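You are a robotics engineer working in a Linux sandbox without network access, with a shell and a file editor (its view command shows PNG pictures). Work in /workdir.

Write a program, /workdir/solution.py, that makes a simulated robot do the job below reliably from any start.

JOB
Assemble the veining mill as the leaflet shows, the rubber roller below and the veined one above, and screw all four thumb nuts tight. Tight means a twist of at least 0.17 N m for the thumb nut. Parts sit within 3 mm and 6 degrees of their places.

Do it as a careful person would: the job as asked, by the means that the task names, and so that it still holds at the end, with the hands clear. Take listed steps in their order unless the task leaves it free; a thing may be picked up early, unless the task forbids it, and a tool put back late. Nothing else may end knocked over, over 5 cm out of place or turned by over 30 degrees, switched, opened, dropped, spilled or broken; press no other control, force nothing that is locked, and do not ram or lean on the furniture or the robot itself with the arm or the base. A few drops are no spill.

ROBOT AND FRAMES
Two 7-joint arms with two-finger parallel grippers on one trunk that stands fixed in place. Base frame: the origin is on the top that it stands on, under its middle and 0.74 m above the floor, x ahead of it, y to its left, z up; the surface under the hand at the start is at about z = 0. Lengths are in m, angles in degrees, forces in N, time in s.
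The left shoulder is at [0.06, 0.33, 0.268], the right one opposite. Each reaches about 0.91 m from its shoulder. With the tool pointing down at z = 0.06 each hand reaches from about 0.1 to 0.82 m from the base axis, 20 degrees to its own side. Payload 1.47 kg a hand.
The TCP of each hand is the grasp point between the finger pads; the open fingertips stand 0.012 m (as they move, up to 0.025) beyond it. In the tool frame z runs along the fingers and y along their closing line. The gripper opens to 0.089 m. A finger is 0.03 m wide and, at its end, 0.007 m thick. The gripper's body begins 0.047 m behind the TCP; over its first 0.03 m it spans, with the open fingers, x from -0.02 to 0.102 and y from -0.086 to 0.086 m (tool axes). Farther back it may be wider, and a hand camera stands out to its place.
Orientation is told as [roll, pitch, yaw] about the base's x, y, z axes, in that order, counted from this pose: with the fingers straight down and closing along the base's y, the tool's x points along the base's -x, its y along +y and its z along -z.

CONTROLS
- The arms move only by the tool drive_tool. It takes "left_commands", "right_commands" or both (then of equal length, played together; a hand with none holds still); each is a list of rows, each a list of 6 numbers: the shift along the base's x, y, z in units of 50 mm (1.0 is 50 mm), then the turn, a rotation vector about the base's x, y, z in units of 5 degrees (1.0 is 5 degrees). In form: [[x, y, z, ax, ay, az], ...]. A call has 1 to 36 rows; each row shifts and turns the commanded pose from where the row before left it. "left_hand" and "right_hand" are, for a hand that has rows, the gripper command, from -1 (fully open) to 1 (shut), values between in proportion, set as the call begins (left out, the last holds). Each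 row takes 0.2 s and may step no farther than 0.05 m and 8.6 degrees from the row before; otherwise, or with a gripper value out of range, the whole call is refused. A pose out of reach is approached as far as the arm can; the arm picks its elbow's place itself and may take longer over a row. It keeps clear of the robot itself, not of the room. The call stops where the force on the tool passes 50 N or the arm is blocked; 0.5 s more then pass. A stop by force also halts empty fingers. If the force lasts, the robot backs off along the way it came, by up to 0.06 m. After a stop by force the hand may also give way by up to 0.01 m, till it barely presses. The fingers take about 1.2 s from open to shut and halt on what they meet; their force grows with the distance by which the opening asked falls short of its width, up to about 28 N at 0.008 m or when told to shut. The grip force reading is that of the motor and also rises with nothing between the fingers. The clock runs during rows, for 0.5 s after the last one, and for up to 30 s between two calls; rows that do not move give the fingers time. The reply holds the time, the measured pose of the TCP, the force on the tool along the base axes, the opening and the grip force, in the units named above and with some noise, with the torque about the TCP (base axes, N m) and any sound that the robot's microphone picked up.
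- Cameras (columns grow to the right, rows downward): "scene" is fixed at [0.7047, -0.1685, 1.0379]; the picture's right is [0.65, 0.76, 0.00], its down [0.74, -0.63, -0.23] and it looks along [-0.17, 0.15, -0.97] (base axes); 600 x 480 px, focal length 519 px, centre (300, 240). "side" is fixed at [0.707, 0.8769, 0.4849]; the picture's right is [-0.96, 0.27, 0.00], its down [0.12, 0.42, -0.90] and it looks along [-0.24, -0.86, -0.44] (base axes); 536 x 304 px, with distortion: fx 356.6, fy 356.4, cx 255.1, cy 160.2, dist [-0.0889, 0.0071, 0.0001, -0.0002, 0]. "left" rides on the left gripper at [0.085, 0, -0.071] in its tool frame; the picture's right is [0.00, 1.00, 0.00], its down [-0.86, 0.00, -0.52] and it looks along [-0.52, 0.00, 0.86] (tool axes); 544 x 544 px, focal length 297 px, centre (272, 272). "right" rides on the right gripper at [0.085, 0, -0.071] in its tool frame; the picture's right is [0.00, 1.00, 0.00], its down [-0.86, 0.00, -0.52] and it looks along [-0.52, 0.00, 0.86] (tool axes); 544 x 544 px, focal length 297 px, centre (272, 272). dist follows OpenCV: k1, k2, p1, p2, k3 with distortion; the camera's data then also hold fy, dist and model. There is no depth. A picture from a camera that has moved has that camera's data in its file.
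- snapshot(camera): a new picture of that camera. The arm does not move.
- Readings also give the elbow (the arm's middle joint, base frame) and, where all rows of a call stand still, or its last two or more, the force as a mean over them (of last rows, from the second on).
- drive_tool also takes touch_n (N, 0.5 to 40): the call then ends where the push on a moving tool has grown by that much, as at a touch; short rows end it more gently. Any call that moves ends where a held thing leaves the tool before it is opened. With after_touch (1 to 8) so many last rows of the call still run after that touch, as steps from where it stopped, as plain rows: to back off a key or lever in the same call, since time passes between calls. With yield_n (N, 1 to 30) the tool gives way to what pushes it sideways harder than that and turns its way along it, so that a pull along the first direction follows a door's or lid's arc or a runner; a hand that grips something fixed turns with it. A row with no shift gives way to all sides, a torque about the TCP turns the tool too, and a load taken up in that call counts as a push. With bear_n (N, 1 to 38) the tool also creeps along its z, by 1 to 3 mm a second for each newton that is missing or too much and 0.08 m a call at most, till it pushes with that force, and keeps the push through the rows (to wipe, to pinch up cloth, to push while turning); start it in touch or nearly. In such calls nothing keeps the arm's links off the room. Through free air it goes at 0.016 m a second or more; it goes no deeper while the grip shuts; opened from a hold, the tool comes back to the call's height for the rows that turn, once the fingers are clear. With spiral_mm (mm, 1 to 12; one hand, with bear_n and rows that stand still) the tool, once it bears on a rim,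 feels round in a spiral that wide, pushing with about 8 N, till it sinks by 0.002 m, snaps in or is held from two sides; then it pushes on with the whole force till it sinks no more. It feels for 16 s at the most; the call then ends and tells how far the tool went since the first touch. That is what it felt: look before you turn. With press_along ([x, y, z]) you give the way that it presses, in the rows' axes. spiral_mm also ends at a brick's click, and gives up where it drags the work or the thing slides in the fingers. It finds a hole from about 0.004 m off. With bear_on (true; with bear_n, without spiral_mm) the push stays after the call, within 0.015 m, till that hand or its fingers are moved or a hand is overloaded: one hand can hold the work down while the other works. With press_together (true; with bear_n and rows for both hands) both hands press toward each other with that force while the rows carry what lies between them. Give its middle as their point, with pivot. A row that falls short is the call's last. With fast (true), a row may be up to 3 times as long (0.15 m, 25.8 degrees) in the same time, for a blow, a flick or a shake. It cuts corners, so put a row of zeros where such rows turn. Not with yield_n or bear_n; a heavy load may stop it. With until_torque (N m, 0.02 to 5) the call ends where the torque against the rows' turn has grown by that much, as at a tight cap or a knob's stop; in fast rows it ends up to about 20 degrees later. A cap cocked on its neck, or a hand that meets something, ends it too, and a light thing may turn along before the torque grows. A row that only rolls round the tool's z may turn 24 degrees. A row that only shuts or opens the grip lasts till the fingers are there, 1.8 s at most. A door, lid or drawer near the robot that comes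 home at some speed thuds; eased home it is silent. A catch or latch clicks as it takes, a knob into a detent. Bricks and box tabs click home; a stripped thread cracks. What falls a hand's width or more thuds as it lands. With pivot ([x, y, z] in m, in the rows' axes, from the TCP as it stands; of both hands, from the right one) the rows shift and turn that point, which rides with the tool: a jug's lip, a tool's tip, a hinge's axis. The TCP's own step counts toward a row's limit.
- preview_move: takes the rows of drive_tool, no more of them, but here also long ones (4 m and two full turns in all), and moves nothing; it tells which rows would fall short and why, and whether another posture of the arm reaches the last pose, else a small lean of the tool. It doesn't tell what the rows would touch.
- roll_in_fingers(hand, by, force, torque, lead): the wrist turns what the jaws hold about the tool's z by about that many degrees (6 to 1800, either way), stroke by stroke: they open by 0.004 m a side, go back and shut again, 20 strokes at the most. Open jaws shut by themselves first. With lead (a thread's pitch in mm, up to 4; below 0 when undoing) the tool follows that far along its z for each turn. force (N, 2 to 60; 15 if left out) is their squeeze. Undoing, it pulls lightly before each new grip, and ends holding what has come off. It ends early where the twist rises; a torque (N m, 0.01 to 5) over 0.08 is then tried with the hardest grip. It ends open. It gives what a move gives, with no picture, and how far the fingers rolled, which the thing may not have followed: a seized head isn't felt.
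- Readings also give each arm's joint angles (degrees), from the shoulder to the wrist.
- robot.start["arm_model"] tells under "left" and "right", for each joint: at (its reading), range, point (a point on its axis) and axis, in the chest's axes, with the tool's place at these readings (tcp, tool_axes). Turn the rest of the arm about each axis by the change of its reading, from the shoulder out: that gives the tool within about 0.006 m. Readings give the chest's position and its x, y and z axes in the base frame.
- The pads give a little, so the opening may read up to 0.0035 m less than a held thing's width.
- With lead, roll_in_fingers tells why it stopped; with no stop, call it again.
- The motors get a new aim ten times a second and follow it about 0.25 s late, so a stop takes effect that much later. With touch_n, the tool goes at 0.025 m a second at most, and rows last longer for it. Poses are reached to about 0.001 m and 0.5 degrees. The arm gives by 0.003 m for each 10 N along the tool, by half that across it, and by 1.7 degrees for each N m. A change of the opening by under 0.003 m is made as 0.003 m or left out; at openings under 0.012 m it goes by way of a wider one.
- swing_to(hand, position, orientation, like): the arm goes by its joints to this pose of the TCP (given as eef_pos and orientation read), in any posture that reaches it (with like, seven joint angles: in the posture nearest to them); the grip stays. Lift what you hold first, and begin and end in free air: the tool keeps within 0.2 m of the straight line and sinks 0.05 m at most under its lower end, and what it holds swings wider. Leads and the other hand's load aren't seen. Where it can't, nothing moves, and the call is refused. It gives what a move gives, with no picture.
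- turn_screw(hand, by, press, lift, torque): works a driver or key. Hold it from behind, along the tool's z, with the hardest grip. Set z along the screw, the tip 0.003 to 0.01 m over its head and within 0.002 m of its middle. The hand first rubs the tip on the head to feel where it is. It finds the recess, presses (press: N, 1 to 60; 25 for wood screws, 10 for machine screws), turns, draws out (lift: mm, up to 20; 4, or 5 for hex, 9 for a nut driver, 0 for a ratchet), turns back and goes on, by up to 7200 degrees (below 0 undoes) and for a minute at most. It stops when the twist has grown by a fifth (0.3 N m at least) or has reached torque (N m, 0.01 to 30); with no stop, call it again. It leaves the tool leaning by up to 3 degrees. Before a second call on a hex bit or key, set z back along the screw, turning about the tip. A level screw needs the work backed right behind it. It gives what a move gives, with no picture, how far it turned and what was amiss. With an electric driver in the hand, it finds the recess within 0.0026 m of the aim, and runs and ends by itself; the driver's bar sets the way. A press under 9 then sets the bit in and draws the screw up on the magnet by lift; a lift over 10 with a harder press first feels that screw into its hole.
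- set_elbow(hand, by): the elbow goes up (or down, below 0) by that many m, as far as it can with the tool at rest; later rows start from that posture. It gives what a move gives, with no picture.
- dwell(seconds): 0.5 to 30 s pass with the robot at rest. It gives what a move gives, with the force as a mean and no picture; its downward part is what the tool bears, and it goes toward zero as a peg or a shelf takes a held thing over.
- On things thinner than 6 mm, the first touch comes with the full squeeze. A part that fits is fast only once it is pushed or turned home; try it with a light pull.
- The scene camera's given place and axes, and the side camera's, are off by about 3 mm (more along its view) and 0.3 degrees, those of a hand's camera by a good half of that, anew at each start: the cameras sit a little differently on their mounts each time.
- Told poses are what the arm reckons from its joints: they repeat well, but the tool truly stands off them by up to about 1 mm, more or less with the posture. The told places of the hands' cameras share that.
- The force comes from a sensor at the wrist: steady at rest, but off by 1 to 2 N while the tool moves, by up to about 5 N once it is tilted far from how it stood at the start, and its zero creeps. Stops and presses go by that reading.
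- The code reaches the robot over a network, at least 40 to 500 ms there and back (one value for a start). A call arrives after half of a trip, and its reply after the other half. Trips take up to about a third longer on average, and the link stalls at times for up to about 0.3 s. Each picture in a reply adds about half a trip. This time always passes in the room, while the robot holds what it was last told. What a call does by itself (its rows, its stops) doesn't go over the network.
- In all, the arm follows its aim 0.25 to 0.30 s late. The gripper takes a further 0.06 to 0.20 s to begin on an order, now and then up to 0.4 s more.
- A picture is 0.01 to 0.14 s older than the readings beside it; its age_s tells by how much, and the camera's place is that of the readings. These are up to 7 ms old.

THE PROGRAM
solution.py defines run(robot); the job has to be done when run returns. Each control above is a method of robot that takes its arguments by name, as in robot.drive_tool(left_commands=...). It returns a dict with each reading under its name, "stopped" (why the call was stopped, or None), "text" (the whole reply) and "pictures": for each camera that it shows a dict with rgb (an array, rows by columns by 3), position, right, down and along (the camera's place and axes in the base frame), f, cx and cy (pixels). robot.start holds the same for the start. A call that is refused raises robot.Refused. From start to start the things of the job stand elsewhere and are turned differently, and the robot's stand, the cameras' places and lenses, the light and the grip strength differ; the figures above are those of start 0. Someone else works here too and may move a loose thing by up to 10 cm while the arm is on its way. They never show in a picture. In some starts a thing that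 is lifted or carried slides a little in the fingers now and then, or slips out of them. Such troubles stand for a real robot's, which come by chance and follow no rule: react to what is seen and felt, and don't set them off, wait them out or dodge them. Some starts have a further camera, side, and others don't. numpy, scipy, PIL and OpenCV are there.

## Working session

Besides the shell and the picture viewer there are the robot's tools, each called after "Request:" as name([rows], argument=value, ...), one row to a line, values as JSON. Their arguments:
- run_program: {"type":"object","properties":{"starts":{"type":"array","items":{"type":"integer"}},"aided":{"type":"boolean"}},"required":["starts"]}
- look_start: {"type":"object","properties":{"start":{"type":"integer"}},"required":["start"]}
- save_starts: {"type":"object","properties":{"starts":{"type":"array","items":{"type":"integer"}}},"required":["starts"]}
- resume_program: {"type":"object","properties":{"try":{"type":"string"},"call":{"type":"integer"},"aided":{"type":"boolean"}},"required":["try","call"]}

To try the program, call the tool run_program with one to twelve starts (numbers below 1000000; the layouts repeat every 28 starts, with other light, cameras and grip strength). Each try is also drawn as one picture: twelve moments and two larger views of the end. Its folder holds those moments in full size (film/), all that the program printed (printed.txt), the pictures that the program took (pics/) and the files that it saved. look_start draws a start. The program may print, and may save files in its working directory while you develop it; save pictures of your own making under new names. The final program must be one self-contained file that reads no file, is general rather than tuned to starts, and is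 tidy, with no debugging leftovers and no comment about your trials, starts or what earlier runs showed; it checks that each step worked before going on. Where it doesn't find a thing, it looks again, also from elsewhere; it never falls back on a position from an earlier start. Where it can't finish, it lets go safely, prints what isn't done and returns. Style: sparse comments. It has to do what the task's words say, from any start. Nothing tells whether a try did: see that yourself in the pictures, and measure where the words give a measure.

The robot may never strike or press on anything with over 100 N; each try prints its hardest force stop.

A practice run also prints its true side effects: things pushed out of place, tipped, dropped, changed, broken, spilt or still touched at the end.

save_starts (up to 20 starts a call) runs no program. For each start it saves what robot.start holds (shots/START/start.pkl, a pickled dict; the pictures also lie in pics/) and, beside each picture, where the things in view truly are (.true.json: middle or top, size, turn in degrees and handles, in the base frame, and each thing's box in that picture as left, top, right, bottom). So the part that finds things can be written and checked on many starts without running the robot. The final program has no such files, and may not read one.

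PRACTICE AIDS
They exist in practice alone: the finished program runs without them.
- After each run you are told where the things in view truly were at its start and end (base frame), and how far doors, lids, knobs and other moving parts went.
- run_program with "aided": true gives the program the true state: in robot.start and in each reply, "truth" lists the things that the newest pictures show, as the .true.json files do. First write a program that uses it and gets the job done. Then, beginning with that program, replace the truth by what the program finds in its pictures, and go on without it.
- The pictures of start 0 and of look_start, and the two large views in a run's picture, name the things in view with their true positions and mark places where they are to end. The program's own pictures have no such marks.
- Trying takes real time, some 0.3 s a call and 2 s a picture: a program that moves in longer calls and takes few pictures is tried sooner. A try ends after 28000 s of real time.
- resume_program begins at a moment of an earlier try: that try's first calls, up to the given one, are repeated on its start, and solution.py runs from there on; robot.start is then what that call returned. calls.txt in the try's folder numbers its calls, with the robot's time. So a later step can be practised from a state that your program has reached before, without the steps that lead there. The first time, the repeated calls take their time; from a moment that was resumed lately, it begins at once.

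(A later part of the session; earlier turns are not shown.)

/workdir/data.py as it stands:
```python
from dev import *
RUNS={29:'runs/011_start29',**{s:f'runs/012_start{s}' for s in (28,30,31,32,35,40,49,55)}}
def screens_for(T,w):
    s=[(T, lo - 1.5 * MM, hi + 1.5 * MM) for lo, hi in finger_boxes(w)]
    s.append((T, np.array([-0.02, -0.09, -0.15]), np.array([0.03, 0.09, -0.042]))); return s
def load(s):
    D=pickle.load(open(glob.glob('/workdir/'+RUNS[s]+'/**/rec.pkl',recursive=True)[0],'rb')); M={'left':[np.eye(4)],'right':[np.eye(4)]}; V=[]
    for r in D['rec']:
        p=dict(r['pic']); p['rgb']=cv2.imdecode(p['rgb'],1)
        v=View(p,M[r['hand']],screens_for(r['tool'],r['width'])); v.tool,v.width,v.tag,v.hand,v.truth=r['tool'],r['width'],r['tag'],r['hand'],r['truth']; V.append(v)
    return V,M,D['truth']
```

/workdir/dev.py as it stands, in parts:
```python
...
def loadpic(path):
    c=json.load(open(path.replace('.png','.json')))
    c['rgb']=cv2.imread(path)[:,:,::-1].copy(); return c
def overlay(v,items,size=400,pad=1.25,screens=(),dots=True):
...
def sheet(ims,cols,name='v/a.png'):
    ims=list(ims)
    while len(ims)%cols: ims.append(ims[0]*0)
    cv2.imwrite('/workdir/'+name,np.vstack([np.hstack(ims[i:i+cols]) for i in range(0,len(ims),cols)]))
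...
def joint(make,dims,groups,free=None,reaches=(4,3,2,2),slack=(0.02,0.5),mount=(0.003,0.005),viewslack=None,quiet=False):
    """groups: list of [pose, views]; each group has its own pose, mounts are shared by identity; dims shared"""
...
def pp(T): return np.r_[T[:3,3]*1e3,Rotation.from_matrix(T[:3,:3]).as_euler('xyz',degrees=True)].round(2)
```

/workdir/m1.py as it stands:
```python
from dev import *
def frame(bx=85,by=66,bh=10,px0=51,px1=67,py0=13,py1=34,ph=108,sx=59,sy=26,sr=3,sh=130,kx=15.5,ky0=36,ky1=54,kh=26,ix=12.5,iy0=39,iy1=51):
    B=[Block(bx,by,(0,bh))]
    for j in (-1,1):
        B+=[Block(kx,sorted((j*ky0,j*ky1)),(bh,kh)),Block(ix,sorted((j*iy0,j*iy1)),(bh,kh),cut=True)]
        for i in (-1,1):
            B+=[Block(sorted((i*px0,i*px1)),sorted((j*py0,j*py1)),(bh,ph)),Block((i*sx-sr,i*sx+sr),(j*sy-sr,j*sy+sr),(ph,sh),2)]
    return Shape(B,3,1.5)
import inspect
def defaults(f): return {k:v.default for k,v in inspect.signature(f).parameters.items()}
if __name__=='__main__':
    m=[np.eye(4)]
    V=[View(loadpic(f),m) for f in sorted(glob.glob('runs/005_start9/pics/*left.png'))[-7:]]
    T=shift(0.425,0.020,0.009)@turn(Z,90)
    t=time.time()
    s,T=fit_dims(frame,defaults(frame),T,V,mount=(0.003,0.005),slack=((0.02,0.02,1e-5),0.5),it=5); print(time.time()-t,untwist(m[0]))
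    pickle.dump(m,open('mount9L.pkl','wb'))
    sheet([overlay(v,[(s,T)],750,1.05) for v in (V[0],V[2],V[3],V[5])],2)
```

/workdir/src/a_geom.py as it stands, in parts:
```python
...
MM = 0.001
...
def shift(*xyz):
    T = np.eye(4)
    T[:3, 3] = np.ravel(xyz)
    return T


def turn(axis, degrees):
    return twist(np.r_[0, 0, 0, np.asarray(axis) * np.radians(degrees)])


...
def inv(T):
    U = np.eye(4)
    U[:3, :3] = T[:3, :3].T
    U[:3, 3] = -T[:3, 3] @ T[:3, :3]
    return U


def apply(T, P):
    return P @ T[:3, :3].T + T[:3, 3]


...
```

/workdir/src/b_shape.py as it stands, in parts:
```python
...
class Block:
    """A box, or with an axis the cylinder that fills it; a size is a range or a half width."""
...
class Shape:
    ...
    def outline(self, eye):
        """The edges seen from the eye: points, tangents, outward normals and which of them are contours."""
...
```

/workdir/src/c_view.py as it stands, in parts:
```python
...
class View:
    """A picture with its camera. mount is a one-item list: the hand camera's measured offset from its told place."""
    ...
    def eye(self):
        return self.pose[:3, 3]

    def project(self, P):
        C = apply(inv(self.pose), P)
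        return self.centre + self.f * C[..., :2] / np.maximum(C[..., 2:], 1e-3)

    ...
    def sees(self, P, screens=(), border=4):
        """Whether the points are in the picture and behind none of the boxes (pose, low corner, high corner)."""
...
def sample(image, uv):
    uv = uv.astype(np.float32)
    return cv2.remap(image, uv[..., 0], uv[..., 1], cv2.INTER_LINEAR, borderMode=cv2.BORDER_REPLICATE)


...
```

View /workdir/v/a.png

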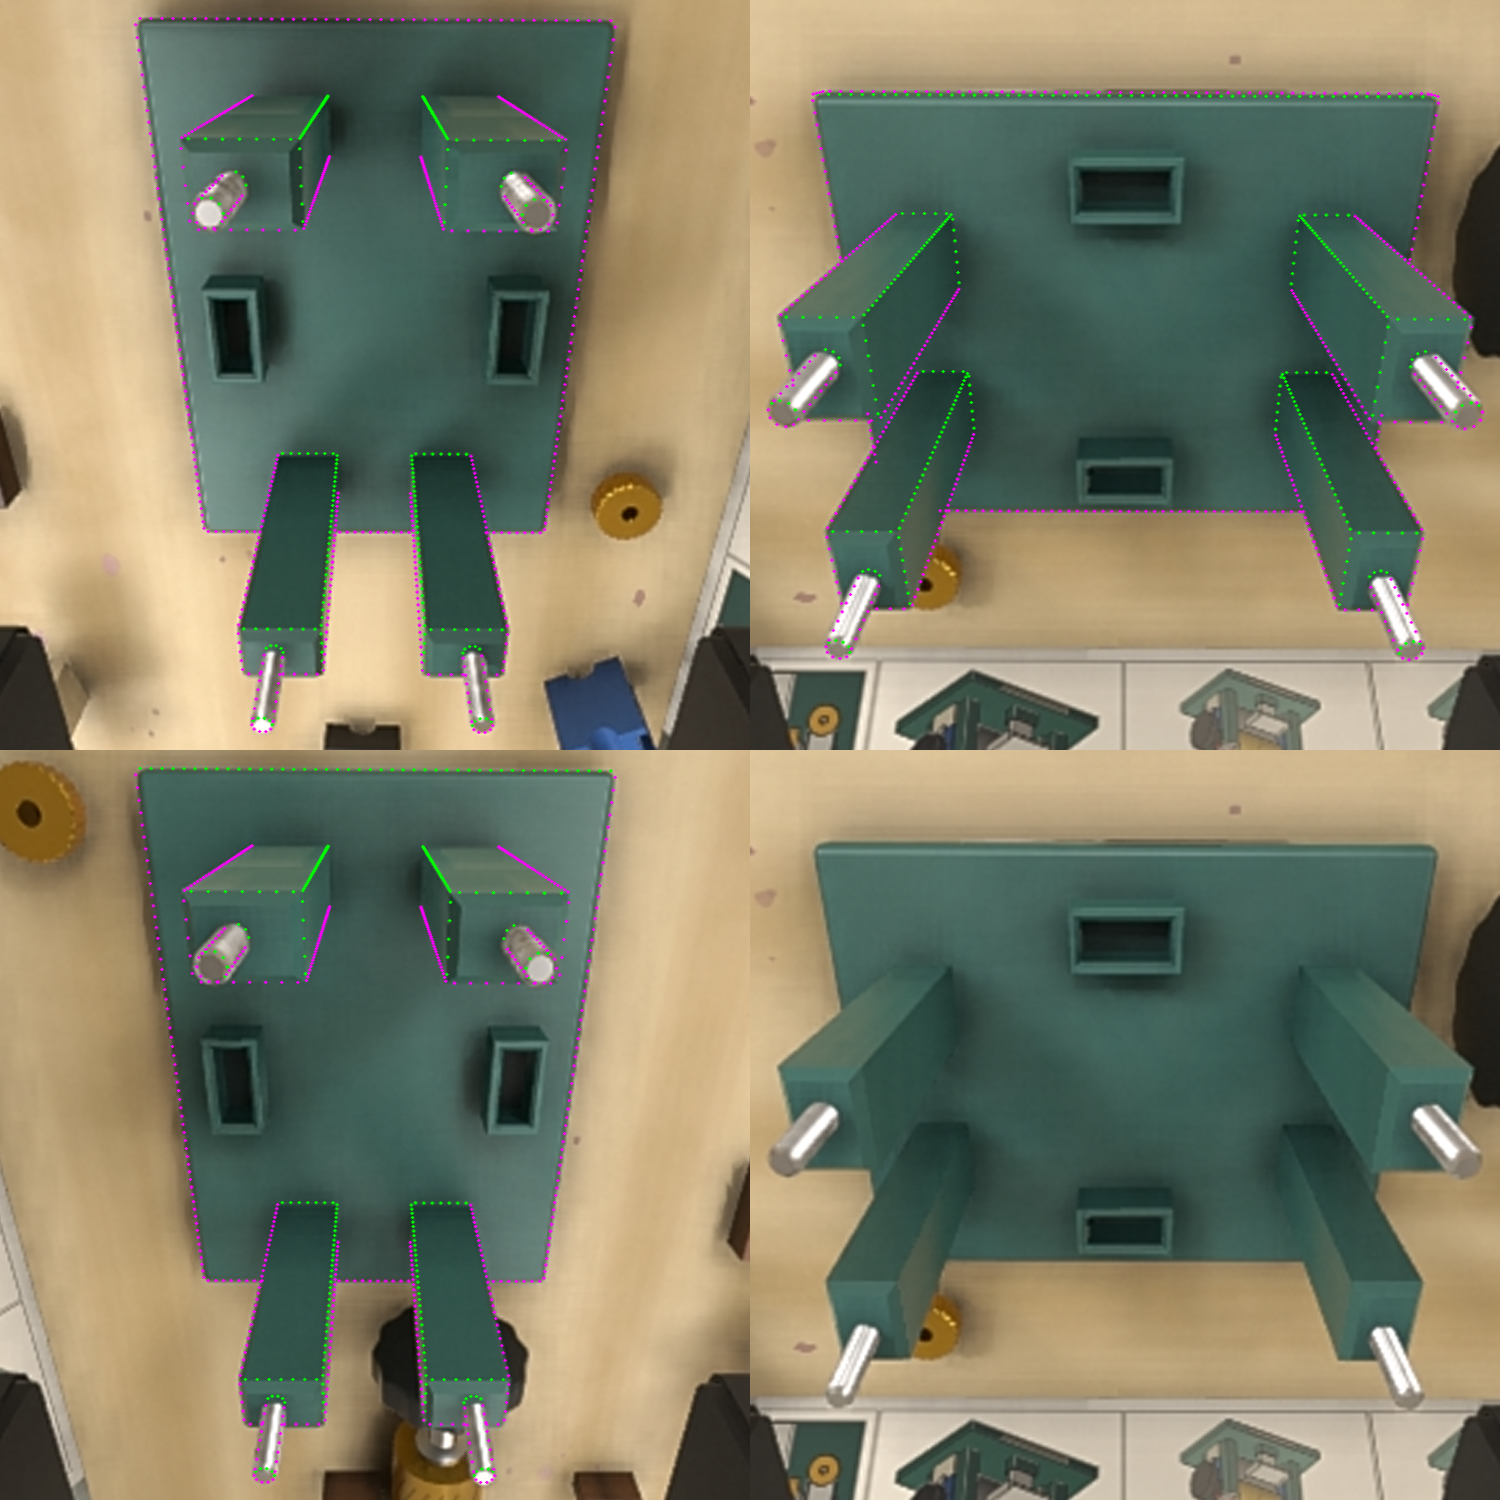

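```bash
cd /workdir && cat > m3.py <<'E'
from data import *
from m1 import defaults
def frame(bx=85,by=66,bh=12,px0=50,px1=66,py0=13.4,py1=35,ph=106.5,pt=109,ch=2.5,sx=58,sy=26,sr=2.8,sh=131,kx=15.5,ky0=36.5,ky1=53.5,kh=29,ix=13.4,iy0=38.6,iy1=51.4):
    B=[Block(bx,by,(0,bh))]
    for j in (-1,1):
        B+=[Block(kx,sorted((j*ky0,j*ky1)),(bh,kh)),Block(ix,sorted((j*iy0,j*iy1)),(bh,kh),cut=True)]
        for i in (-1,1):
            B+=[Block(sorted((i*px0,i*px1)),sorted((j*py0,j*py1)),(bh,ph)),Block(sorted((i*(px0+ch),i*(px1-ch))),sorted((j*(py0+ch),j*py1)),(ph,pt)),Block((i*sx-sr,i*sx+sr),(j*sy-sr,j*sy+sr),(pt,sh),2)]
    return Shape(B,3,1.5)
if __name__=='__main__':
    G=[];MM_=[]
    for s in RUNS:
        V,M,Tr=load(s)
        for h in ('left','right'):
            W=[v for v in V if v.hand==h and v.tag[0] in('frame','survey')]
            G.append([shift(0.425,0.020,0.009)@turn(Z,90),W]); MM_.append((s,h,M[h]))
        del V
    sl=((0.02,0.02,1e-6),(1e-6,1e-6,0.1))
    joint(frame,defaults(frame),G,free=['bx'],reaches=(8,6,4,3),slack=sl)
    sh,d=joint(frame,defaults(frame),G,reaches=(2,2,2,2,2),slack=sl)
    for g,(s,h,m) in zip(G,MM_): print(s,h,pp(g[0]),pp(m[0]))
    print(np.mean([pp(m[0]) for s,h,m in MM_[::2]],0),np.mean([pp(m[0]) for s,h,m in MM_[1::2]],0))
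    pickle.dump({(s,h):m[0] for s,h,m in MM_},open('mounts.pkl','wb'))
    g=G[8]; T=g[0]
    ims=[]
    for v in g[1][-3:]:
        for c in ([58,26,110],[0,45,25]):
            uv=v.project(apply(T,np.array(c)*MM)); k=7; Mx=np.array([[k,0,250-k*uv[0]],[0,k,250-k*uv[1]]])
            im=cv2.warpAffine(v.rgb[:,:,::-1].copy(),Mx,(500,500),flags=cv2.INTER_CUBIC)
            for q in v.project(apply(T,sh.outline(apply(inv(T),v.eye))[0]))*k+Mx[:,2]: cv2.circle(im,(int(q[0]),int(q[1])),1,(255,0,255),-1)
            ims.append(im)
    sheet(ims[::2]+ims[1::2],3)
E
python m3.py
```

```text
{'bx': 84.45, 'by': 66.0, 'bh': 12.0, 'px0': 50.0, 'px1': 66.0, 'py0': 13.4, 'py1': 35.0, 'ph': 106.5, 'pt': 109.0, 'ch': 2.5, 'sx': 58.0, 'sy': 26.0, 'sr': 2.8, 'sh': 131.0, 'kx': 15.5, 'ky0': 36.5, 'ky1': 53.5, 'kh': 29.0, 'ix': 13.4, 'iy0': 38.6, 'iy1': 51.4} 0.471
{'bx': 84.44, 'by': 65.44, 'bh': 11.12, 'px0': 50.01, 'px1': 65.92, 'py0': 13.38, 'py1': 34.74, 'ph': 105.26, 'pt': 108.17, 'ch': 1.9, 'sx': 57.99, 'sy': 25.95, 'sr': 2.84, 'sh': 129.21, 'kx': 15.16, 'ky0': 35.77, 'ky1': 52.31, 'kh': 27.38, 'ix': 12.13, 'iy0': 38.79, 'iy1': 52.35} 0.534
29 left [424.48  20.07   9.    -0.    -0.    90.01] [ 0.92 -1.89 -0.75 -0.06 -0.05 -0.1 ]
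29 right [424.44  19.88   9.    -0.    -0.    90.05] [ 0.53 -1.47  2.46 -0.2  -0.01 -0.01]
28 left [426.14  20.87   9.    -0.     0.    90.05] [-0.95 -0.44  1.69 -0.24  0.25  0.2 ]
28 right [426.15  21.2    9.    -0.    -0.    89.99] [-0.62 -1.51  1.63 -0.16  0.12  0.05]
30 left [425.58  19.65   9.    -0.     0.    89.97] [-0.87 -1.95  1.46 -0.23  0.14 -0.14]
30 right [424.67  19.35   9.    -0.     0.    90.03] [ 1.09 -1.16 -0.01 -0.03  0.06 -0.17]
31 left [425.17  20.19   9.    -0.    -0.    89.96] [ 1.59 -1.16 -2.36 -0.19  0.23  0.08]
31 right [425.8   19.76   9.     0.     0.    90.  ] [-1.2  -0.86  1.32 -0.06  0.05 -0.07]
32 left [425.27  18.98   9.    -0.     0.    89.92] [ 0.63 -1.89  3.91 -0.15  0.13 -0.12]
32 right [424.41  19.74   9.     0.     0.    89.9 ] [-2.46 -3.06  1.1   0.05 -0.08 -0.01]
35 left [424.58  19.66   9.    -0.    -0.    89.86] [ 0.06 -1.26 -0.8  -0.22  0.08  0.12]
35 right [424.97  20.44   9.    -0.    -0.    90.02] [ 0.29 -0.43 -0.39 -0.   -0.23 -0.15]
40 left [423.96  21.13   9.    -0.    -0.    89.97] [-0.36 -0.37  0.32 -0.06 -0.13  0.05]
40 right [426.13  20.12   9.    -0.     0.    89.88] [-0.58 -1.38 -0.14 -0.09 -0.12 -0.01]
49 left [425.73  19.62   9.    -0.    -0.    89.98] [ 0.17 -2.3   2.02  0.03  0.14  0.05]
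49 right [424.94  19.35   9.    -0.     0.    90.04] [ 0.48 -0.77  1.1   0.04 -0.03 -0.03]
55 left [425.36  19.91   9.    -0.     0.    89.94] [1.18 1.34 3.25 0.07 0.09 0.1 ]
55 right [425.52  18.84   9.     0.     0.    89.97] [ 1.   -1.78 -0.11  0.07  0.01  0.12]
[ 0.2633 -1.1022  0.9711 -0.1167  0.0978  0.0267] [-0.1633 -1.38    0.7733 -0.0422 -0.0256 -0.0311]
```

View /workdir/v/a.png

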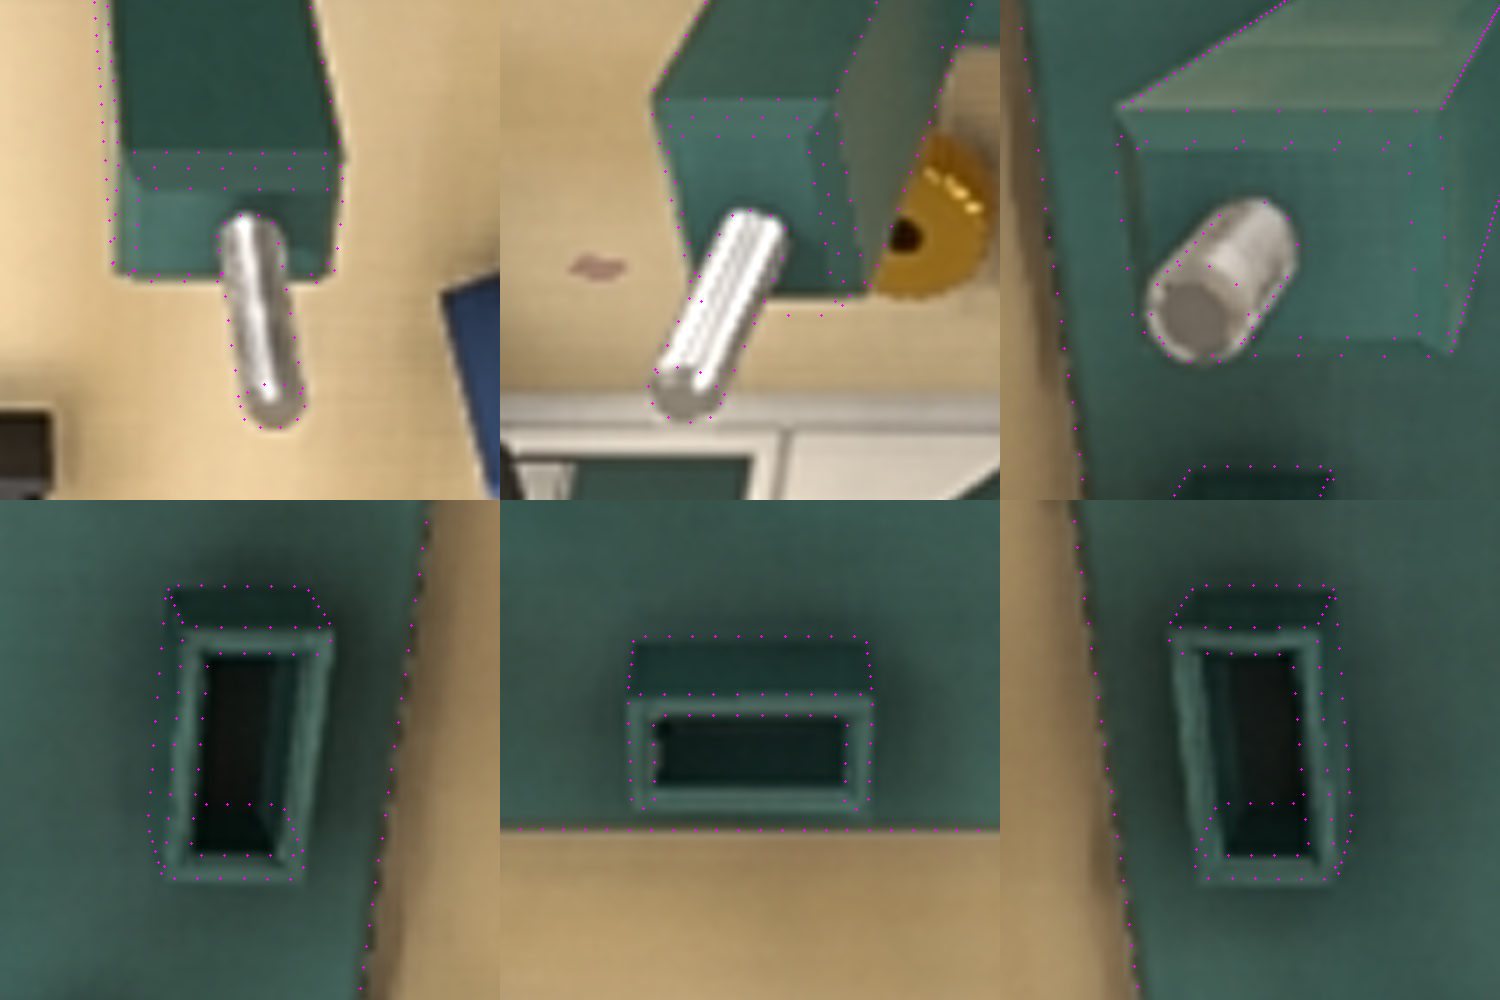

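```bash
cd /workdir && cat > t.py <<'E'
from data import *
xs=np.arange(0.10,0.72,0.001); ys=np.arange(-0.5,0.56,0.001)
P=np.stack(np.meshgrid(xs,ys,indexing='ij')+(np.full((len(xs),len(ys)),0.009),),-1)
O=[]
for i in list(range(28))+list(range(1000,1010)):
    v=View(loadpic(glob.glob(f'shots/{i}/pics/*scene.png')[0]),[np.eye(4)])
    O.append(sample(v.rgb,v.project(P))[:,:,::-1])
ims=[cv2.resize(o,None,fx=0.245,fy=0.245,interpolation=cv2.INTER_AREA) for o in O]
for i,m in enumerate(ims): cv2.putText(m,str(i),(2,14),0,0.5,(0,0,255))
sheet(ims[:36],6,'v/b.png')
cv2.imwrite('v/a.png',np.median(np.array(O),0).astype(np.uint8))
E
python t.py
```

```text
(no output)
```

View /workdir/v/b.png

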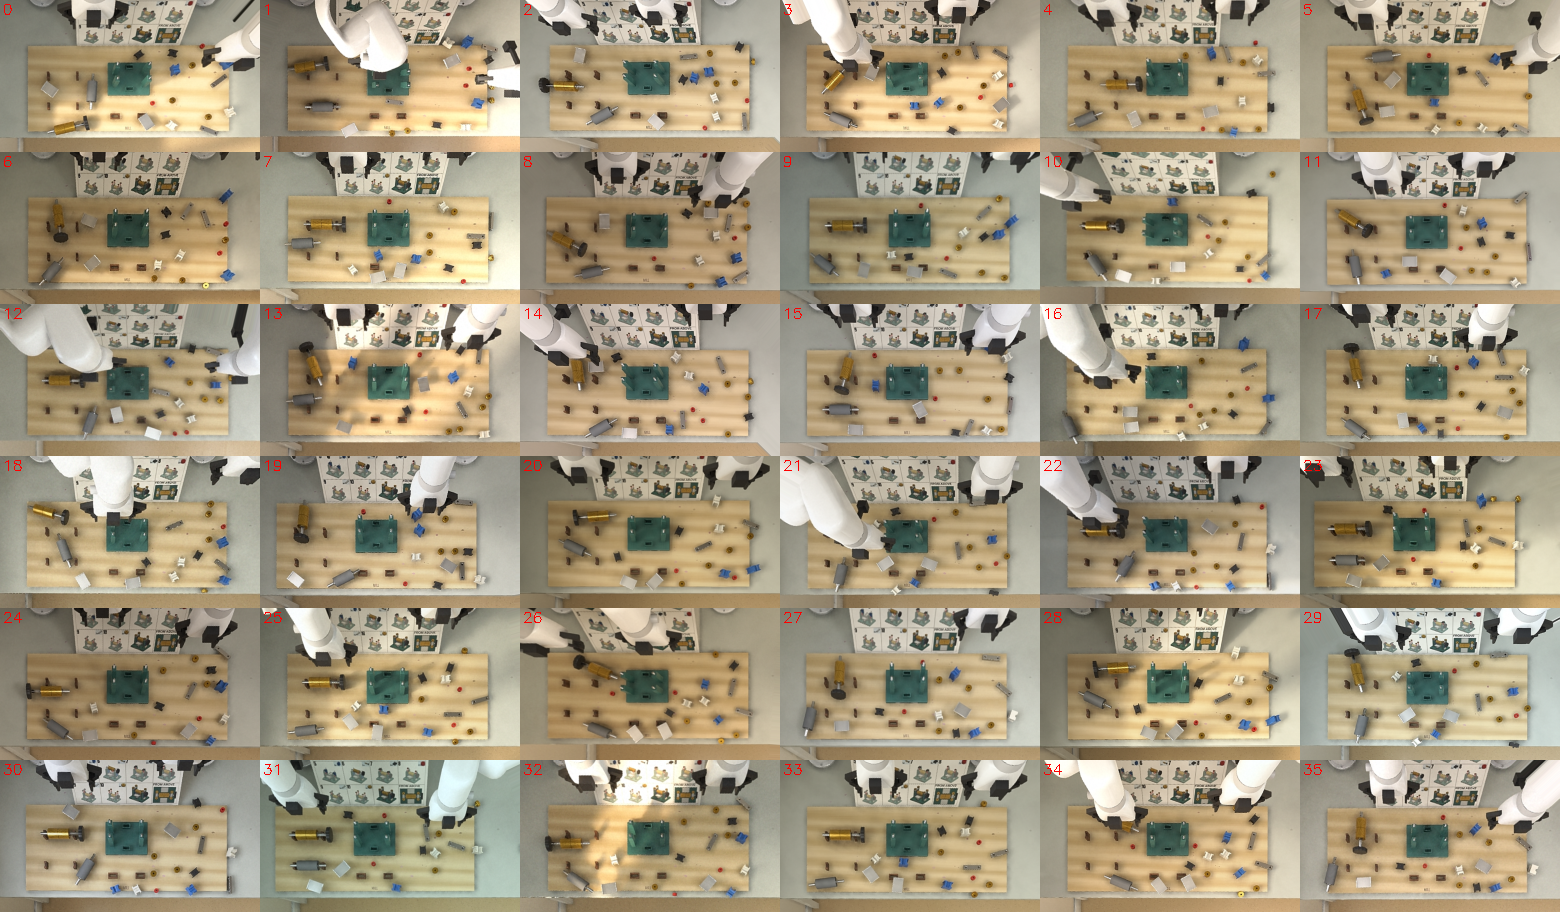

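```bash
cd /workdir && cat >> data.py <<'E'
def loadc(s):
    V,M,T=load(s); ms=pickle.load(open('/workdir/mounts.pkl','rb'))
    for h in M: M[h][0]=ms[s,h]
    return V,M,T
MILL0=shift(0.425,0.020,0.009)@turn(Z,90)
E
cat > t.py <<'E'
from data import *
from m1 import defaults
def board(x0=-405,x1=410,y0=-212,y1=140): return Shape([Block((x0,x1),(y0,y1),(-9,0))],8,4)
def sock(x=15.3,y=8.3,h=20,ix=12.3,iy=5.3): return Shape([Block(x,y,(0,h)),Block(ix,iy,(0,h),cut=True)],2,1)
def cradle(x=4,y=13,h=30,iy=7,h0=20): return Shape([Block(x,y,(0,h)),Block(x,iy,(h0,h),cut=True)],2,1)
VV=[]
for s in (29,32,35,49,55):
    V,M,Tr=loadc(s); VV.append([v for v in V if v.tag[0]!='close'])
allv=sum(VV,[])
fix=((1e-6,)*3,1e-6)
joint(board,defaults(board),[[MILL0,allv]],reaches=(10,6,4,2),slack=fix,mount=None)
xs=np.arange(0.26,0.66,0.0005); ys=np.arange(-0.35,0.25,0.0005)
ims=[]
for z in (0.009,0.035):
    P=np.stack(np.meshgrid(xs,ys,indexing='ij')+(np.full((len(xs),len(ys)),z),),-1)
    O=np.ma.array([sample(v.rgb,v.project(P[::2,::2]))[:,:,::-1] for v in allv],mask=[np.repeat(~v.sees(P[::2,::2])[...,None],3,2) for v in allv])
    ims.append(np.ma.median(O,0).filled(0).astype(np.uint8))
v=VV[4]
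ims=[cv2.resize(i,None,fx=1.3,fy=1.3) for i in ims]
cv2.imwrite('v/a.png',np.hstack(ims))
V,M,Tr=loadc(35)
sheet([v.rgb[:,:,::-1] for v in V if v.tag[0]=='close' and 'roller' in v.tag[1]],3,'v/b.png')
E
python t.py
```

```text
{'x0': -408.71, 'x1': 408.29, 'y0': -209.63, 'y1': 138.15} 0.447
```

View /workdir/v/a.png

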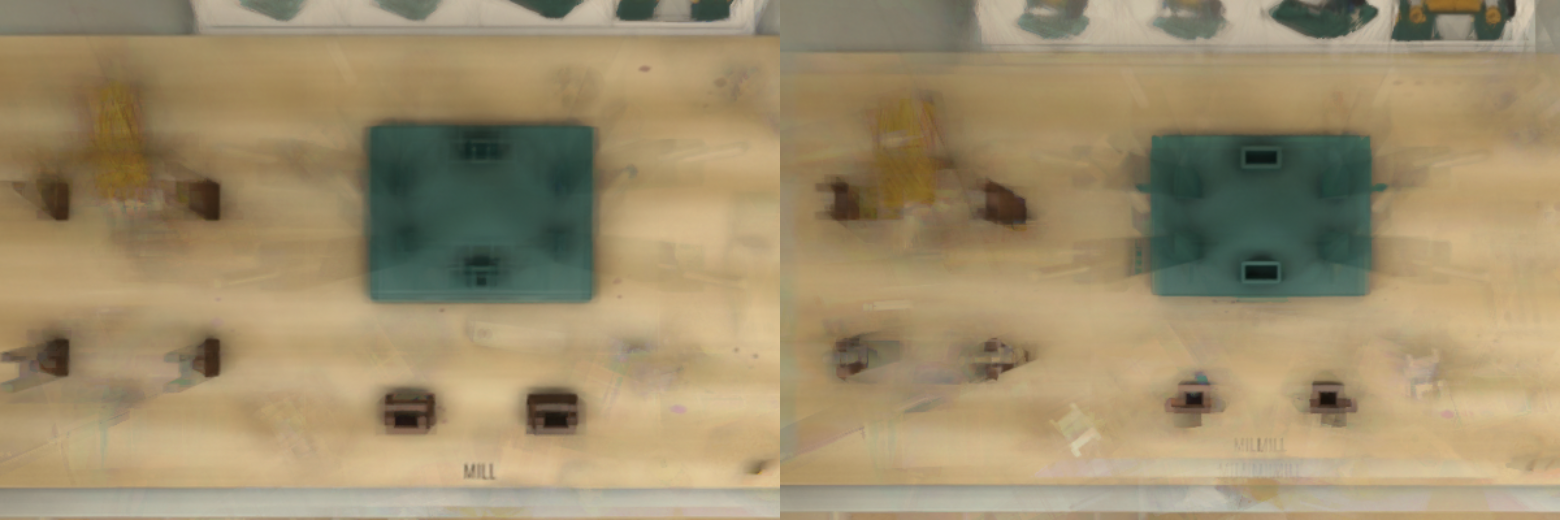

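View /workdir/v/b.png

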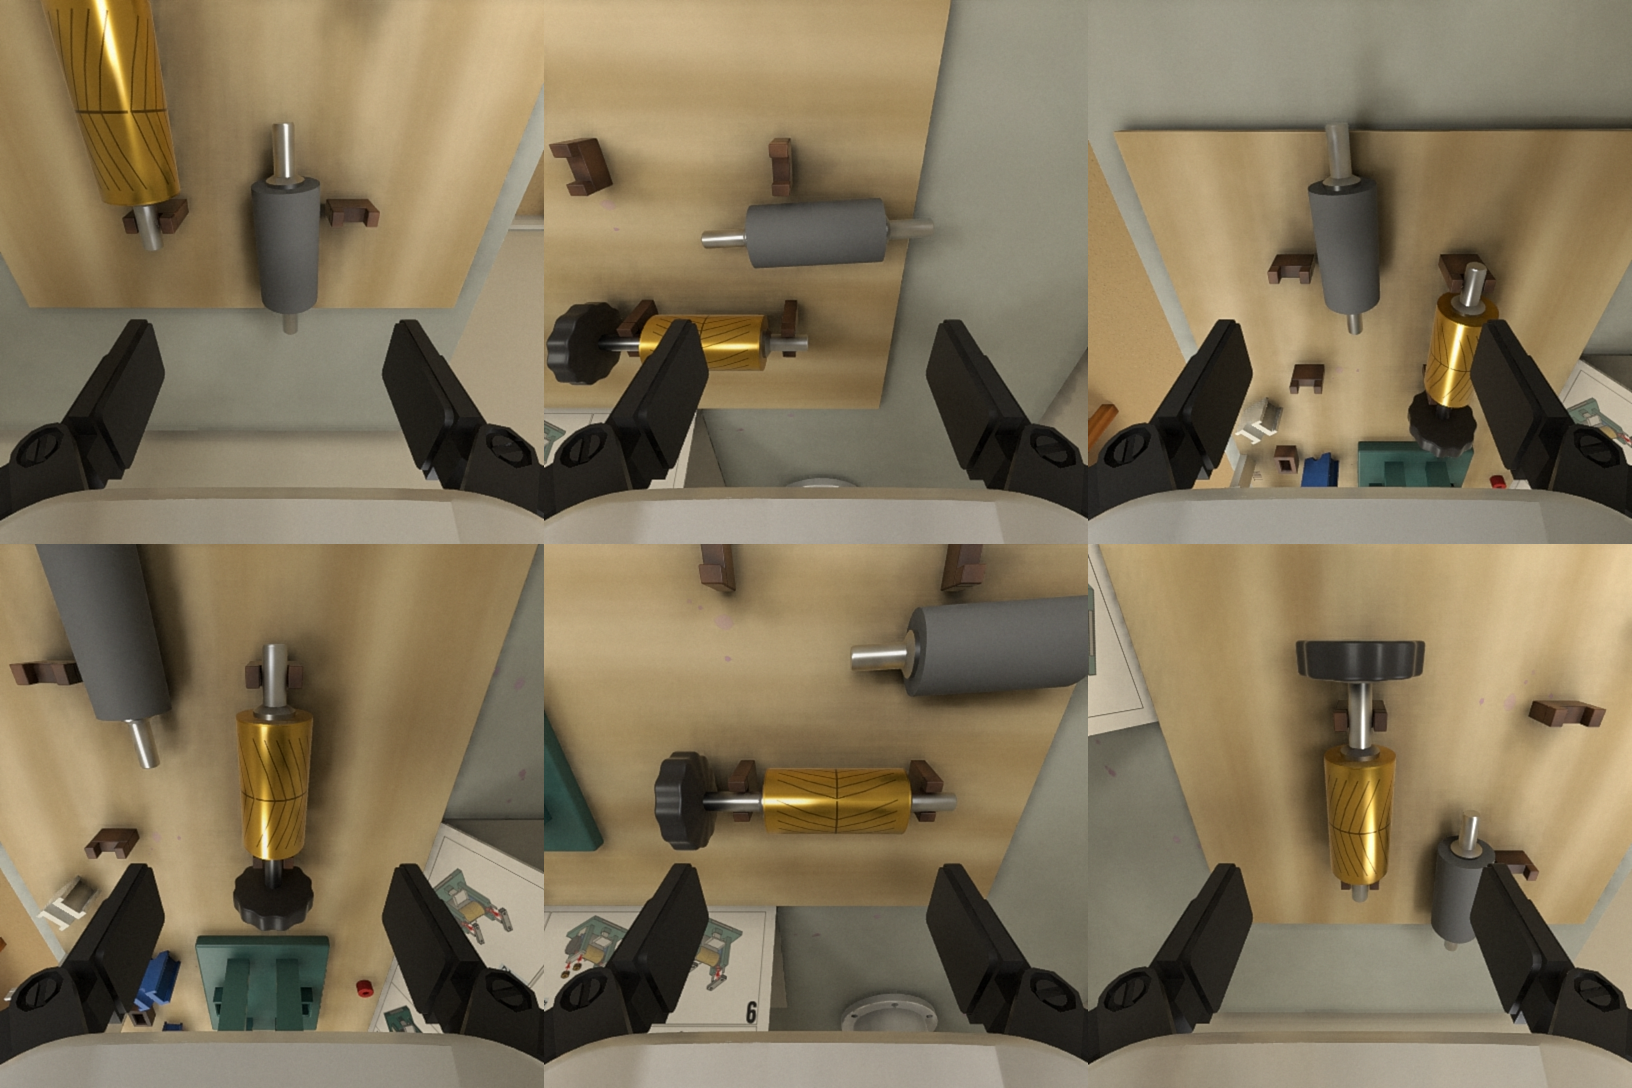

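```bash
cd /workdir && cat > t.py <<'E'
from data import *
from m1 import defaults
def socks(c=55,cy=-150,x=17,y=10,h=18,ix=12.5,iy=5.5): return Shape([b for s in (-1,1) for b in (Block((s*c-x,s*c+x),(cy-y,cy+y),(0,h)),Block((s*c-ix,s*c+ix),(cy-iy,cy+iy),(0,h),cut=True))],2,1)
def cradles(cx=-265,c=58,cy=10,x=5,y=14,h=36,iy=7,h0=28): return Shape([b for s in (-1,1) for b in (Block((cx+s*c-x,cx+s*c+x),(cy-y,cy+y),(0,h)),Block((cx+s*c-x,cx+s*c+x),(cy-iy,cy+iy),(h0,h),cut=True))],2,1)
def cyl(a,b,r): return Block((a,b),r,r,0)
def rubber(b=42,r=20,c=45,cr=10,l=72,sr=6): return Shape([cyl(-b,b,r),cyl(-c,c,cr),cyl(-l,l,sr)],2,1)
def veined(b=42,r=20,c=45,cr=10,l=72,sr=6,w0=81,w1=95,wr=29): return Shape([cyl(-b,b,r),cyl(-c,c,cr),cyl(-l,w0,sr),cyl(w0,w1,wr)],2,1)
VV=[];GR=[];GV=[]
for s in (29,32,35,49,55,31,40):
    V,M,Tr=loadc(s); VV+=[v for v in V if v.tag[0]!='close' or 'roller' in v.tag[1]]
    for nm,G,off in (('rubber roller',GR,0),('veined roller',GV,-11.5)):
        W=[v for v in V if v.tag[0]=='close' and v.tag[1]==nm]; t=[t for t in W[1].truth if t['name']==nm][0]
        G.append([shift(t['centre'])@turn(Z,t['yaw'])@turn(Y,-t['tilt'])@shift(off*MM,0,0),W]); print(t['centre'],t['yaw'],t['tilt'])
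    del V
fix=((1e-6,)*3,1e-6)
s1,_=joint(socks,defaults(socks),[[MILL0,VV]],reaches=(4,3,2,2),slack=fix,mount=None)
s2,_=joint(cradles,defaults(cradles),[[MILL0,VV]],reaches=(4,3,2,2),slack=fix,mount=None)
s3,_=joint(cradles,{**defaults(cradles),'cy':-110,'h':26,'h0':18},[[MILL0,VV]],reaches=(4,3,2,2),slack=fix,mount=None)
r1,_=joint(rubber,defaults(rubber),GR,reaches=(8,5,3,2,2),mount=None)
r2,_=joint(veined,defaults(veined),GV,reaches=(8,5,3,2,2),mount=None)
for g in GR+GV: print((g[0][:3,3]*1e3).round(1),g[0][:3,0])
sheet([overlay(GR[2][1][1],[(r1,GR[2][0])],500),overlay(GV[2][1][1],[(r2,GV[2][0])],500),overlay(GV[2][1][2],[(r2,GV[2][0])],500),overlay(GV[0][1][1],[(r2,GV[0][0])],500),overlay(VV[5],[(s1,MILL0)],500),overlay(GV[3][1][1],[(s2,MILL0),(s3,MILL0)],500)],3)
E
python t.py
```

```text
[0.535, -0.245, 0.033] 90.0 0
[0.373, -0.303, 0.033] 99.0 10
[0.592, -0.304, 0.029] -67.0 27
[0.453, -0.166, 0.033] 90.0 15
[0.495, -0.324, 0.029] -87.0 27
[0.415, -0.234, 0.043] 90.0 0
[0.583, -0.236, 0.029] 166.0 27
[0.365, -0.26, 0.033] -167.0 7
[0.562, -0.369, 0.029] -13.0 99
[0.392, -0.249, 0.033] -2.0 9
[0.594, -0.243, 0.029] 67.0 3
[0.428, -0.261, 0.033] 136.0 6
[0.585, -0.121, 0.029] 160.0 27
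[0.415, -0.234, 0.043] 90.0 0
{'c': 55.0, 'cy': -150.19, 'x': 18.59, 'y': 11.69, 'h': 11.52, 'ix': 12.66, 'iy': 5.68} 0.481
{'cx': -265.3, 'c': 57.95, 'cy': 9.92, 'x': 4.89, 'y': 13.69, 'h': 33.84, 'iy': 7.27, 'h0': 25.89} 0.458
{'cx': -265.28, 'c': 57.92, 'cy': -110.14, 'x': 4.85, 'y': 13.64, 'h': 24.04, 'iy': 7.38, 'h0': 16.11} 0.493
{'b': 40.01, 'r': 19.95, 'c': 42.57, 'cr': 11.19, 'l': 71.6, 'sr': 5.43} 0.344
{'b': 40.12, 'r': 19.64, 'c': 42.66, 'cr': 11.18, 'l': 71.58, 'sr': 5.89, 'w0': 81.31, 'w1': 94.38, 'wr': 28.57} 0.506
[ 534.6 -245.1   31.3] [-0.0033  1.      0.0004]
[ 590.5 -303.9   26.2] [ 0.3866 -0.9075  0.1643]
[ 495.3 -322.8   27.2] [ 0.0586 -0.9981  0.0178]
[ 582.7 -236.    28.8] [-0.9446  0.2773  0.1754]
[ 560.9 -370.    29.1] [-0.1633  0.0305  0.9861]
[ 594.5 -242.8   27.2] [0.3794 0.9252 0.0021]
[ 585.3 -121.4   27.8] [-0.9366  0.3422  0.0754]
[ 374.1 -315.    30.5] [-0.1496  0.9853  0.0828]
[ 452.3 -177.6   30.3] [0.0108 0.9965 0.0833]
[ 414.6 -244.7   41.4] [0.0011 1.     0.0006]
[ 375.9 -258.1   30.2] [-0.9713 -0.2235  0.0811]
[ 380.7 -249.8   30.6] [ 0.9963 -0.0293  0.0805]
[ 436.4 -269.2   30.3] [-0.7203  0.689   0.0805]
[ 414.9 -245.1   41.1] [ 0.0025  1.     -0.0012]
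```

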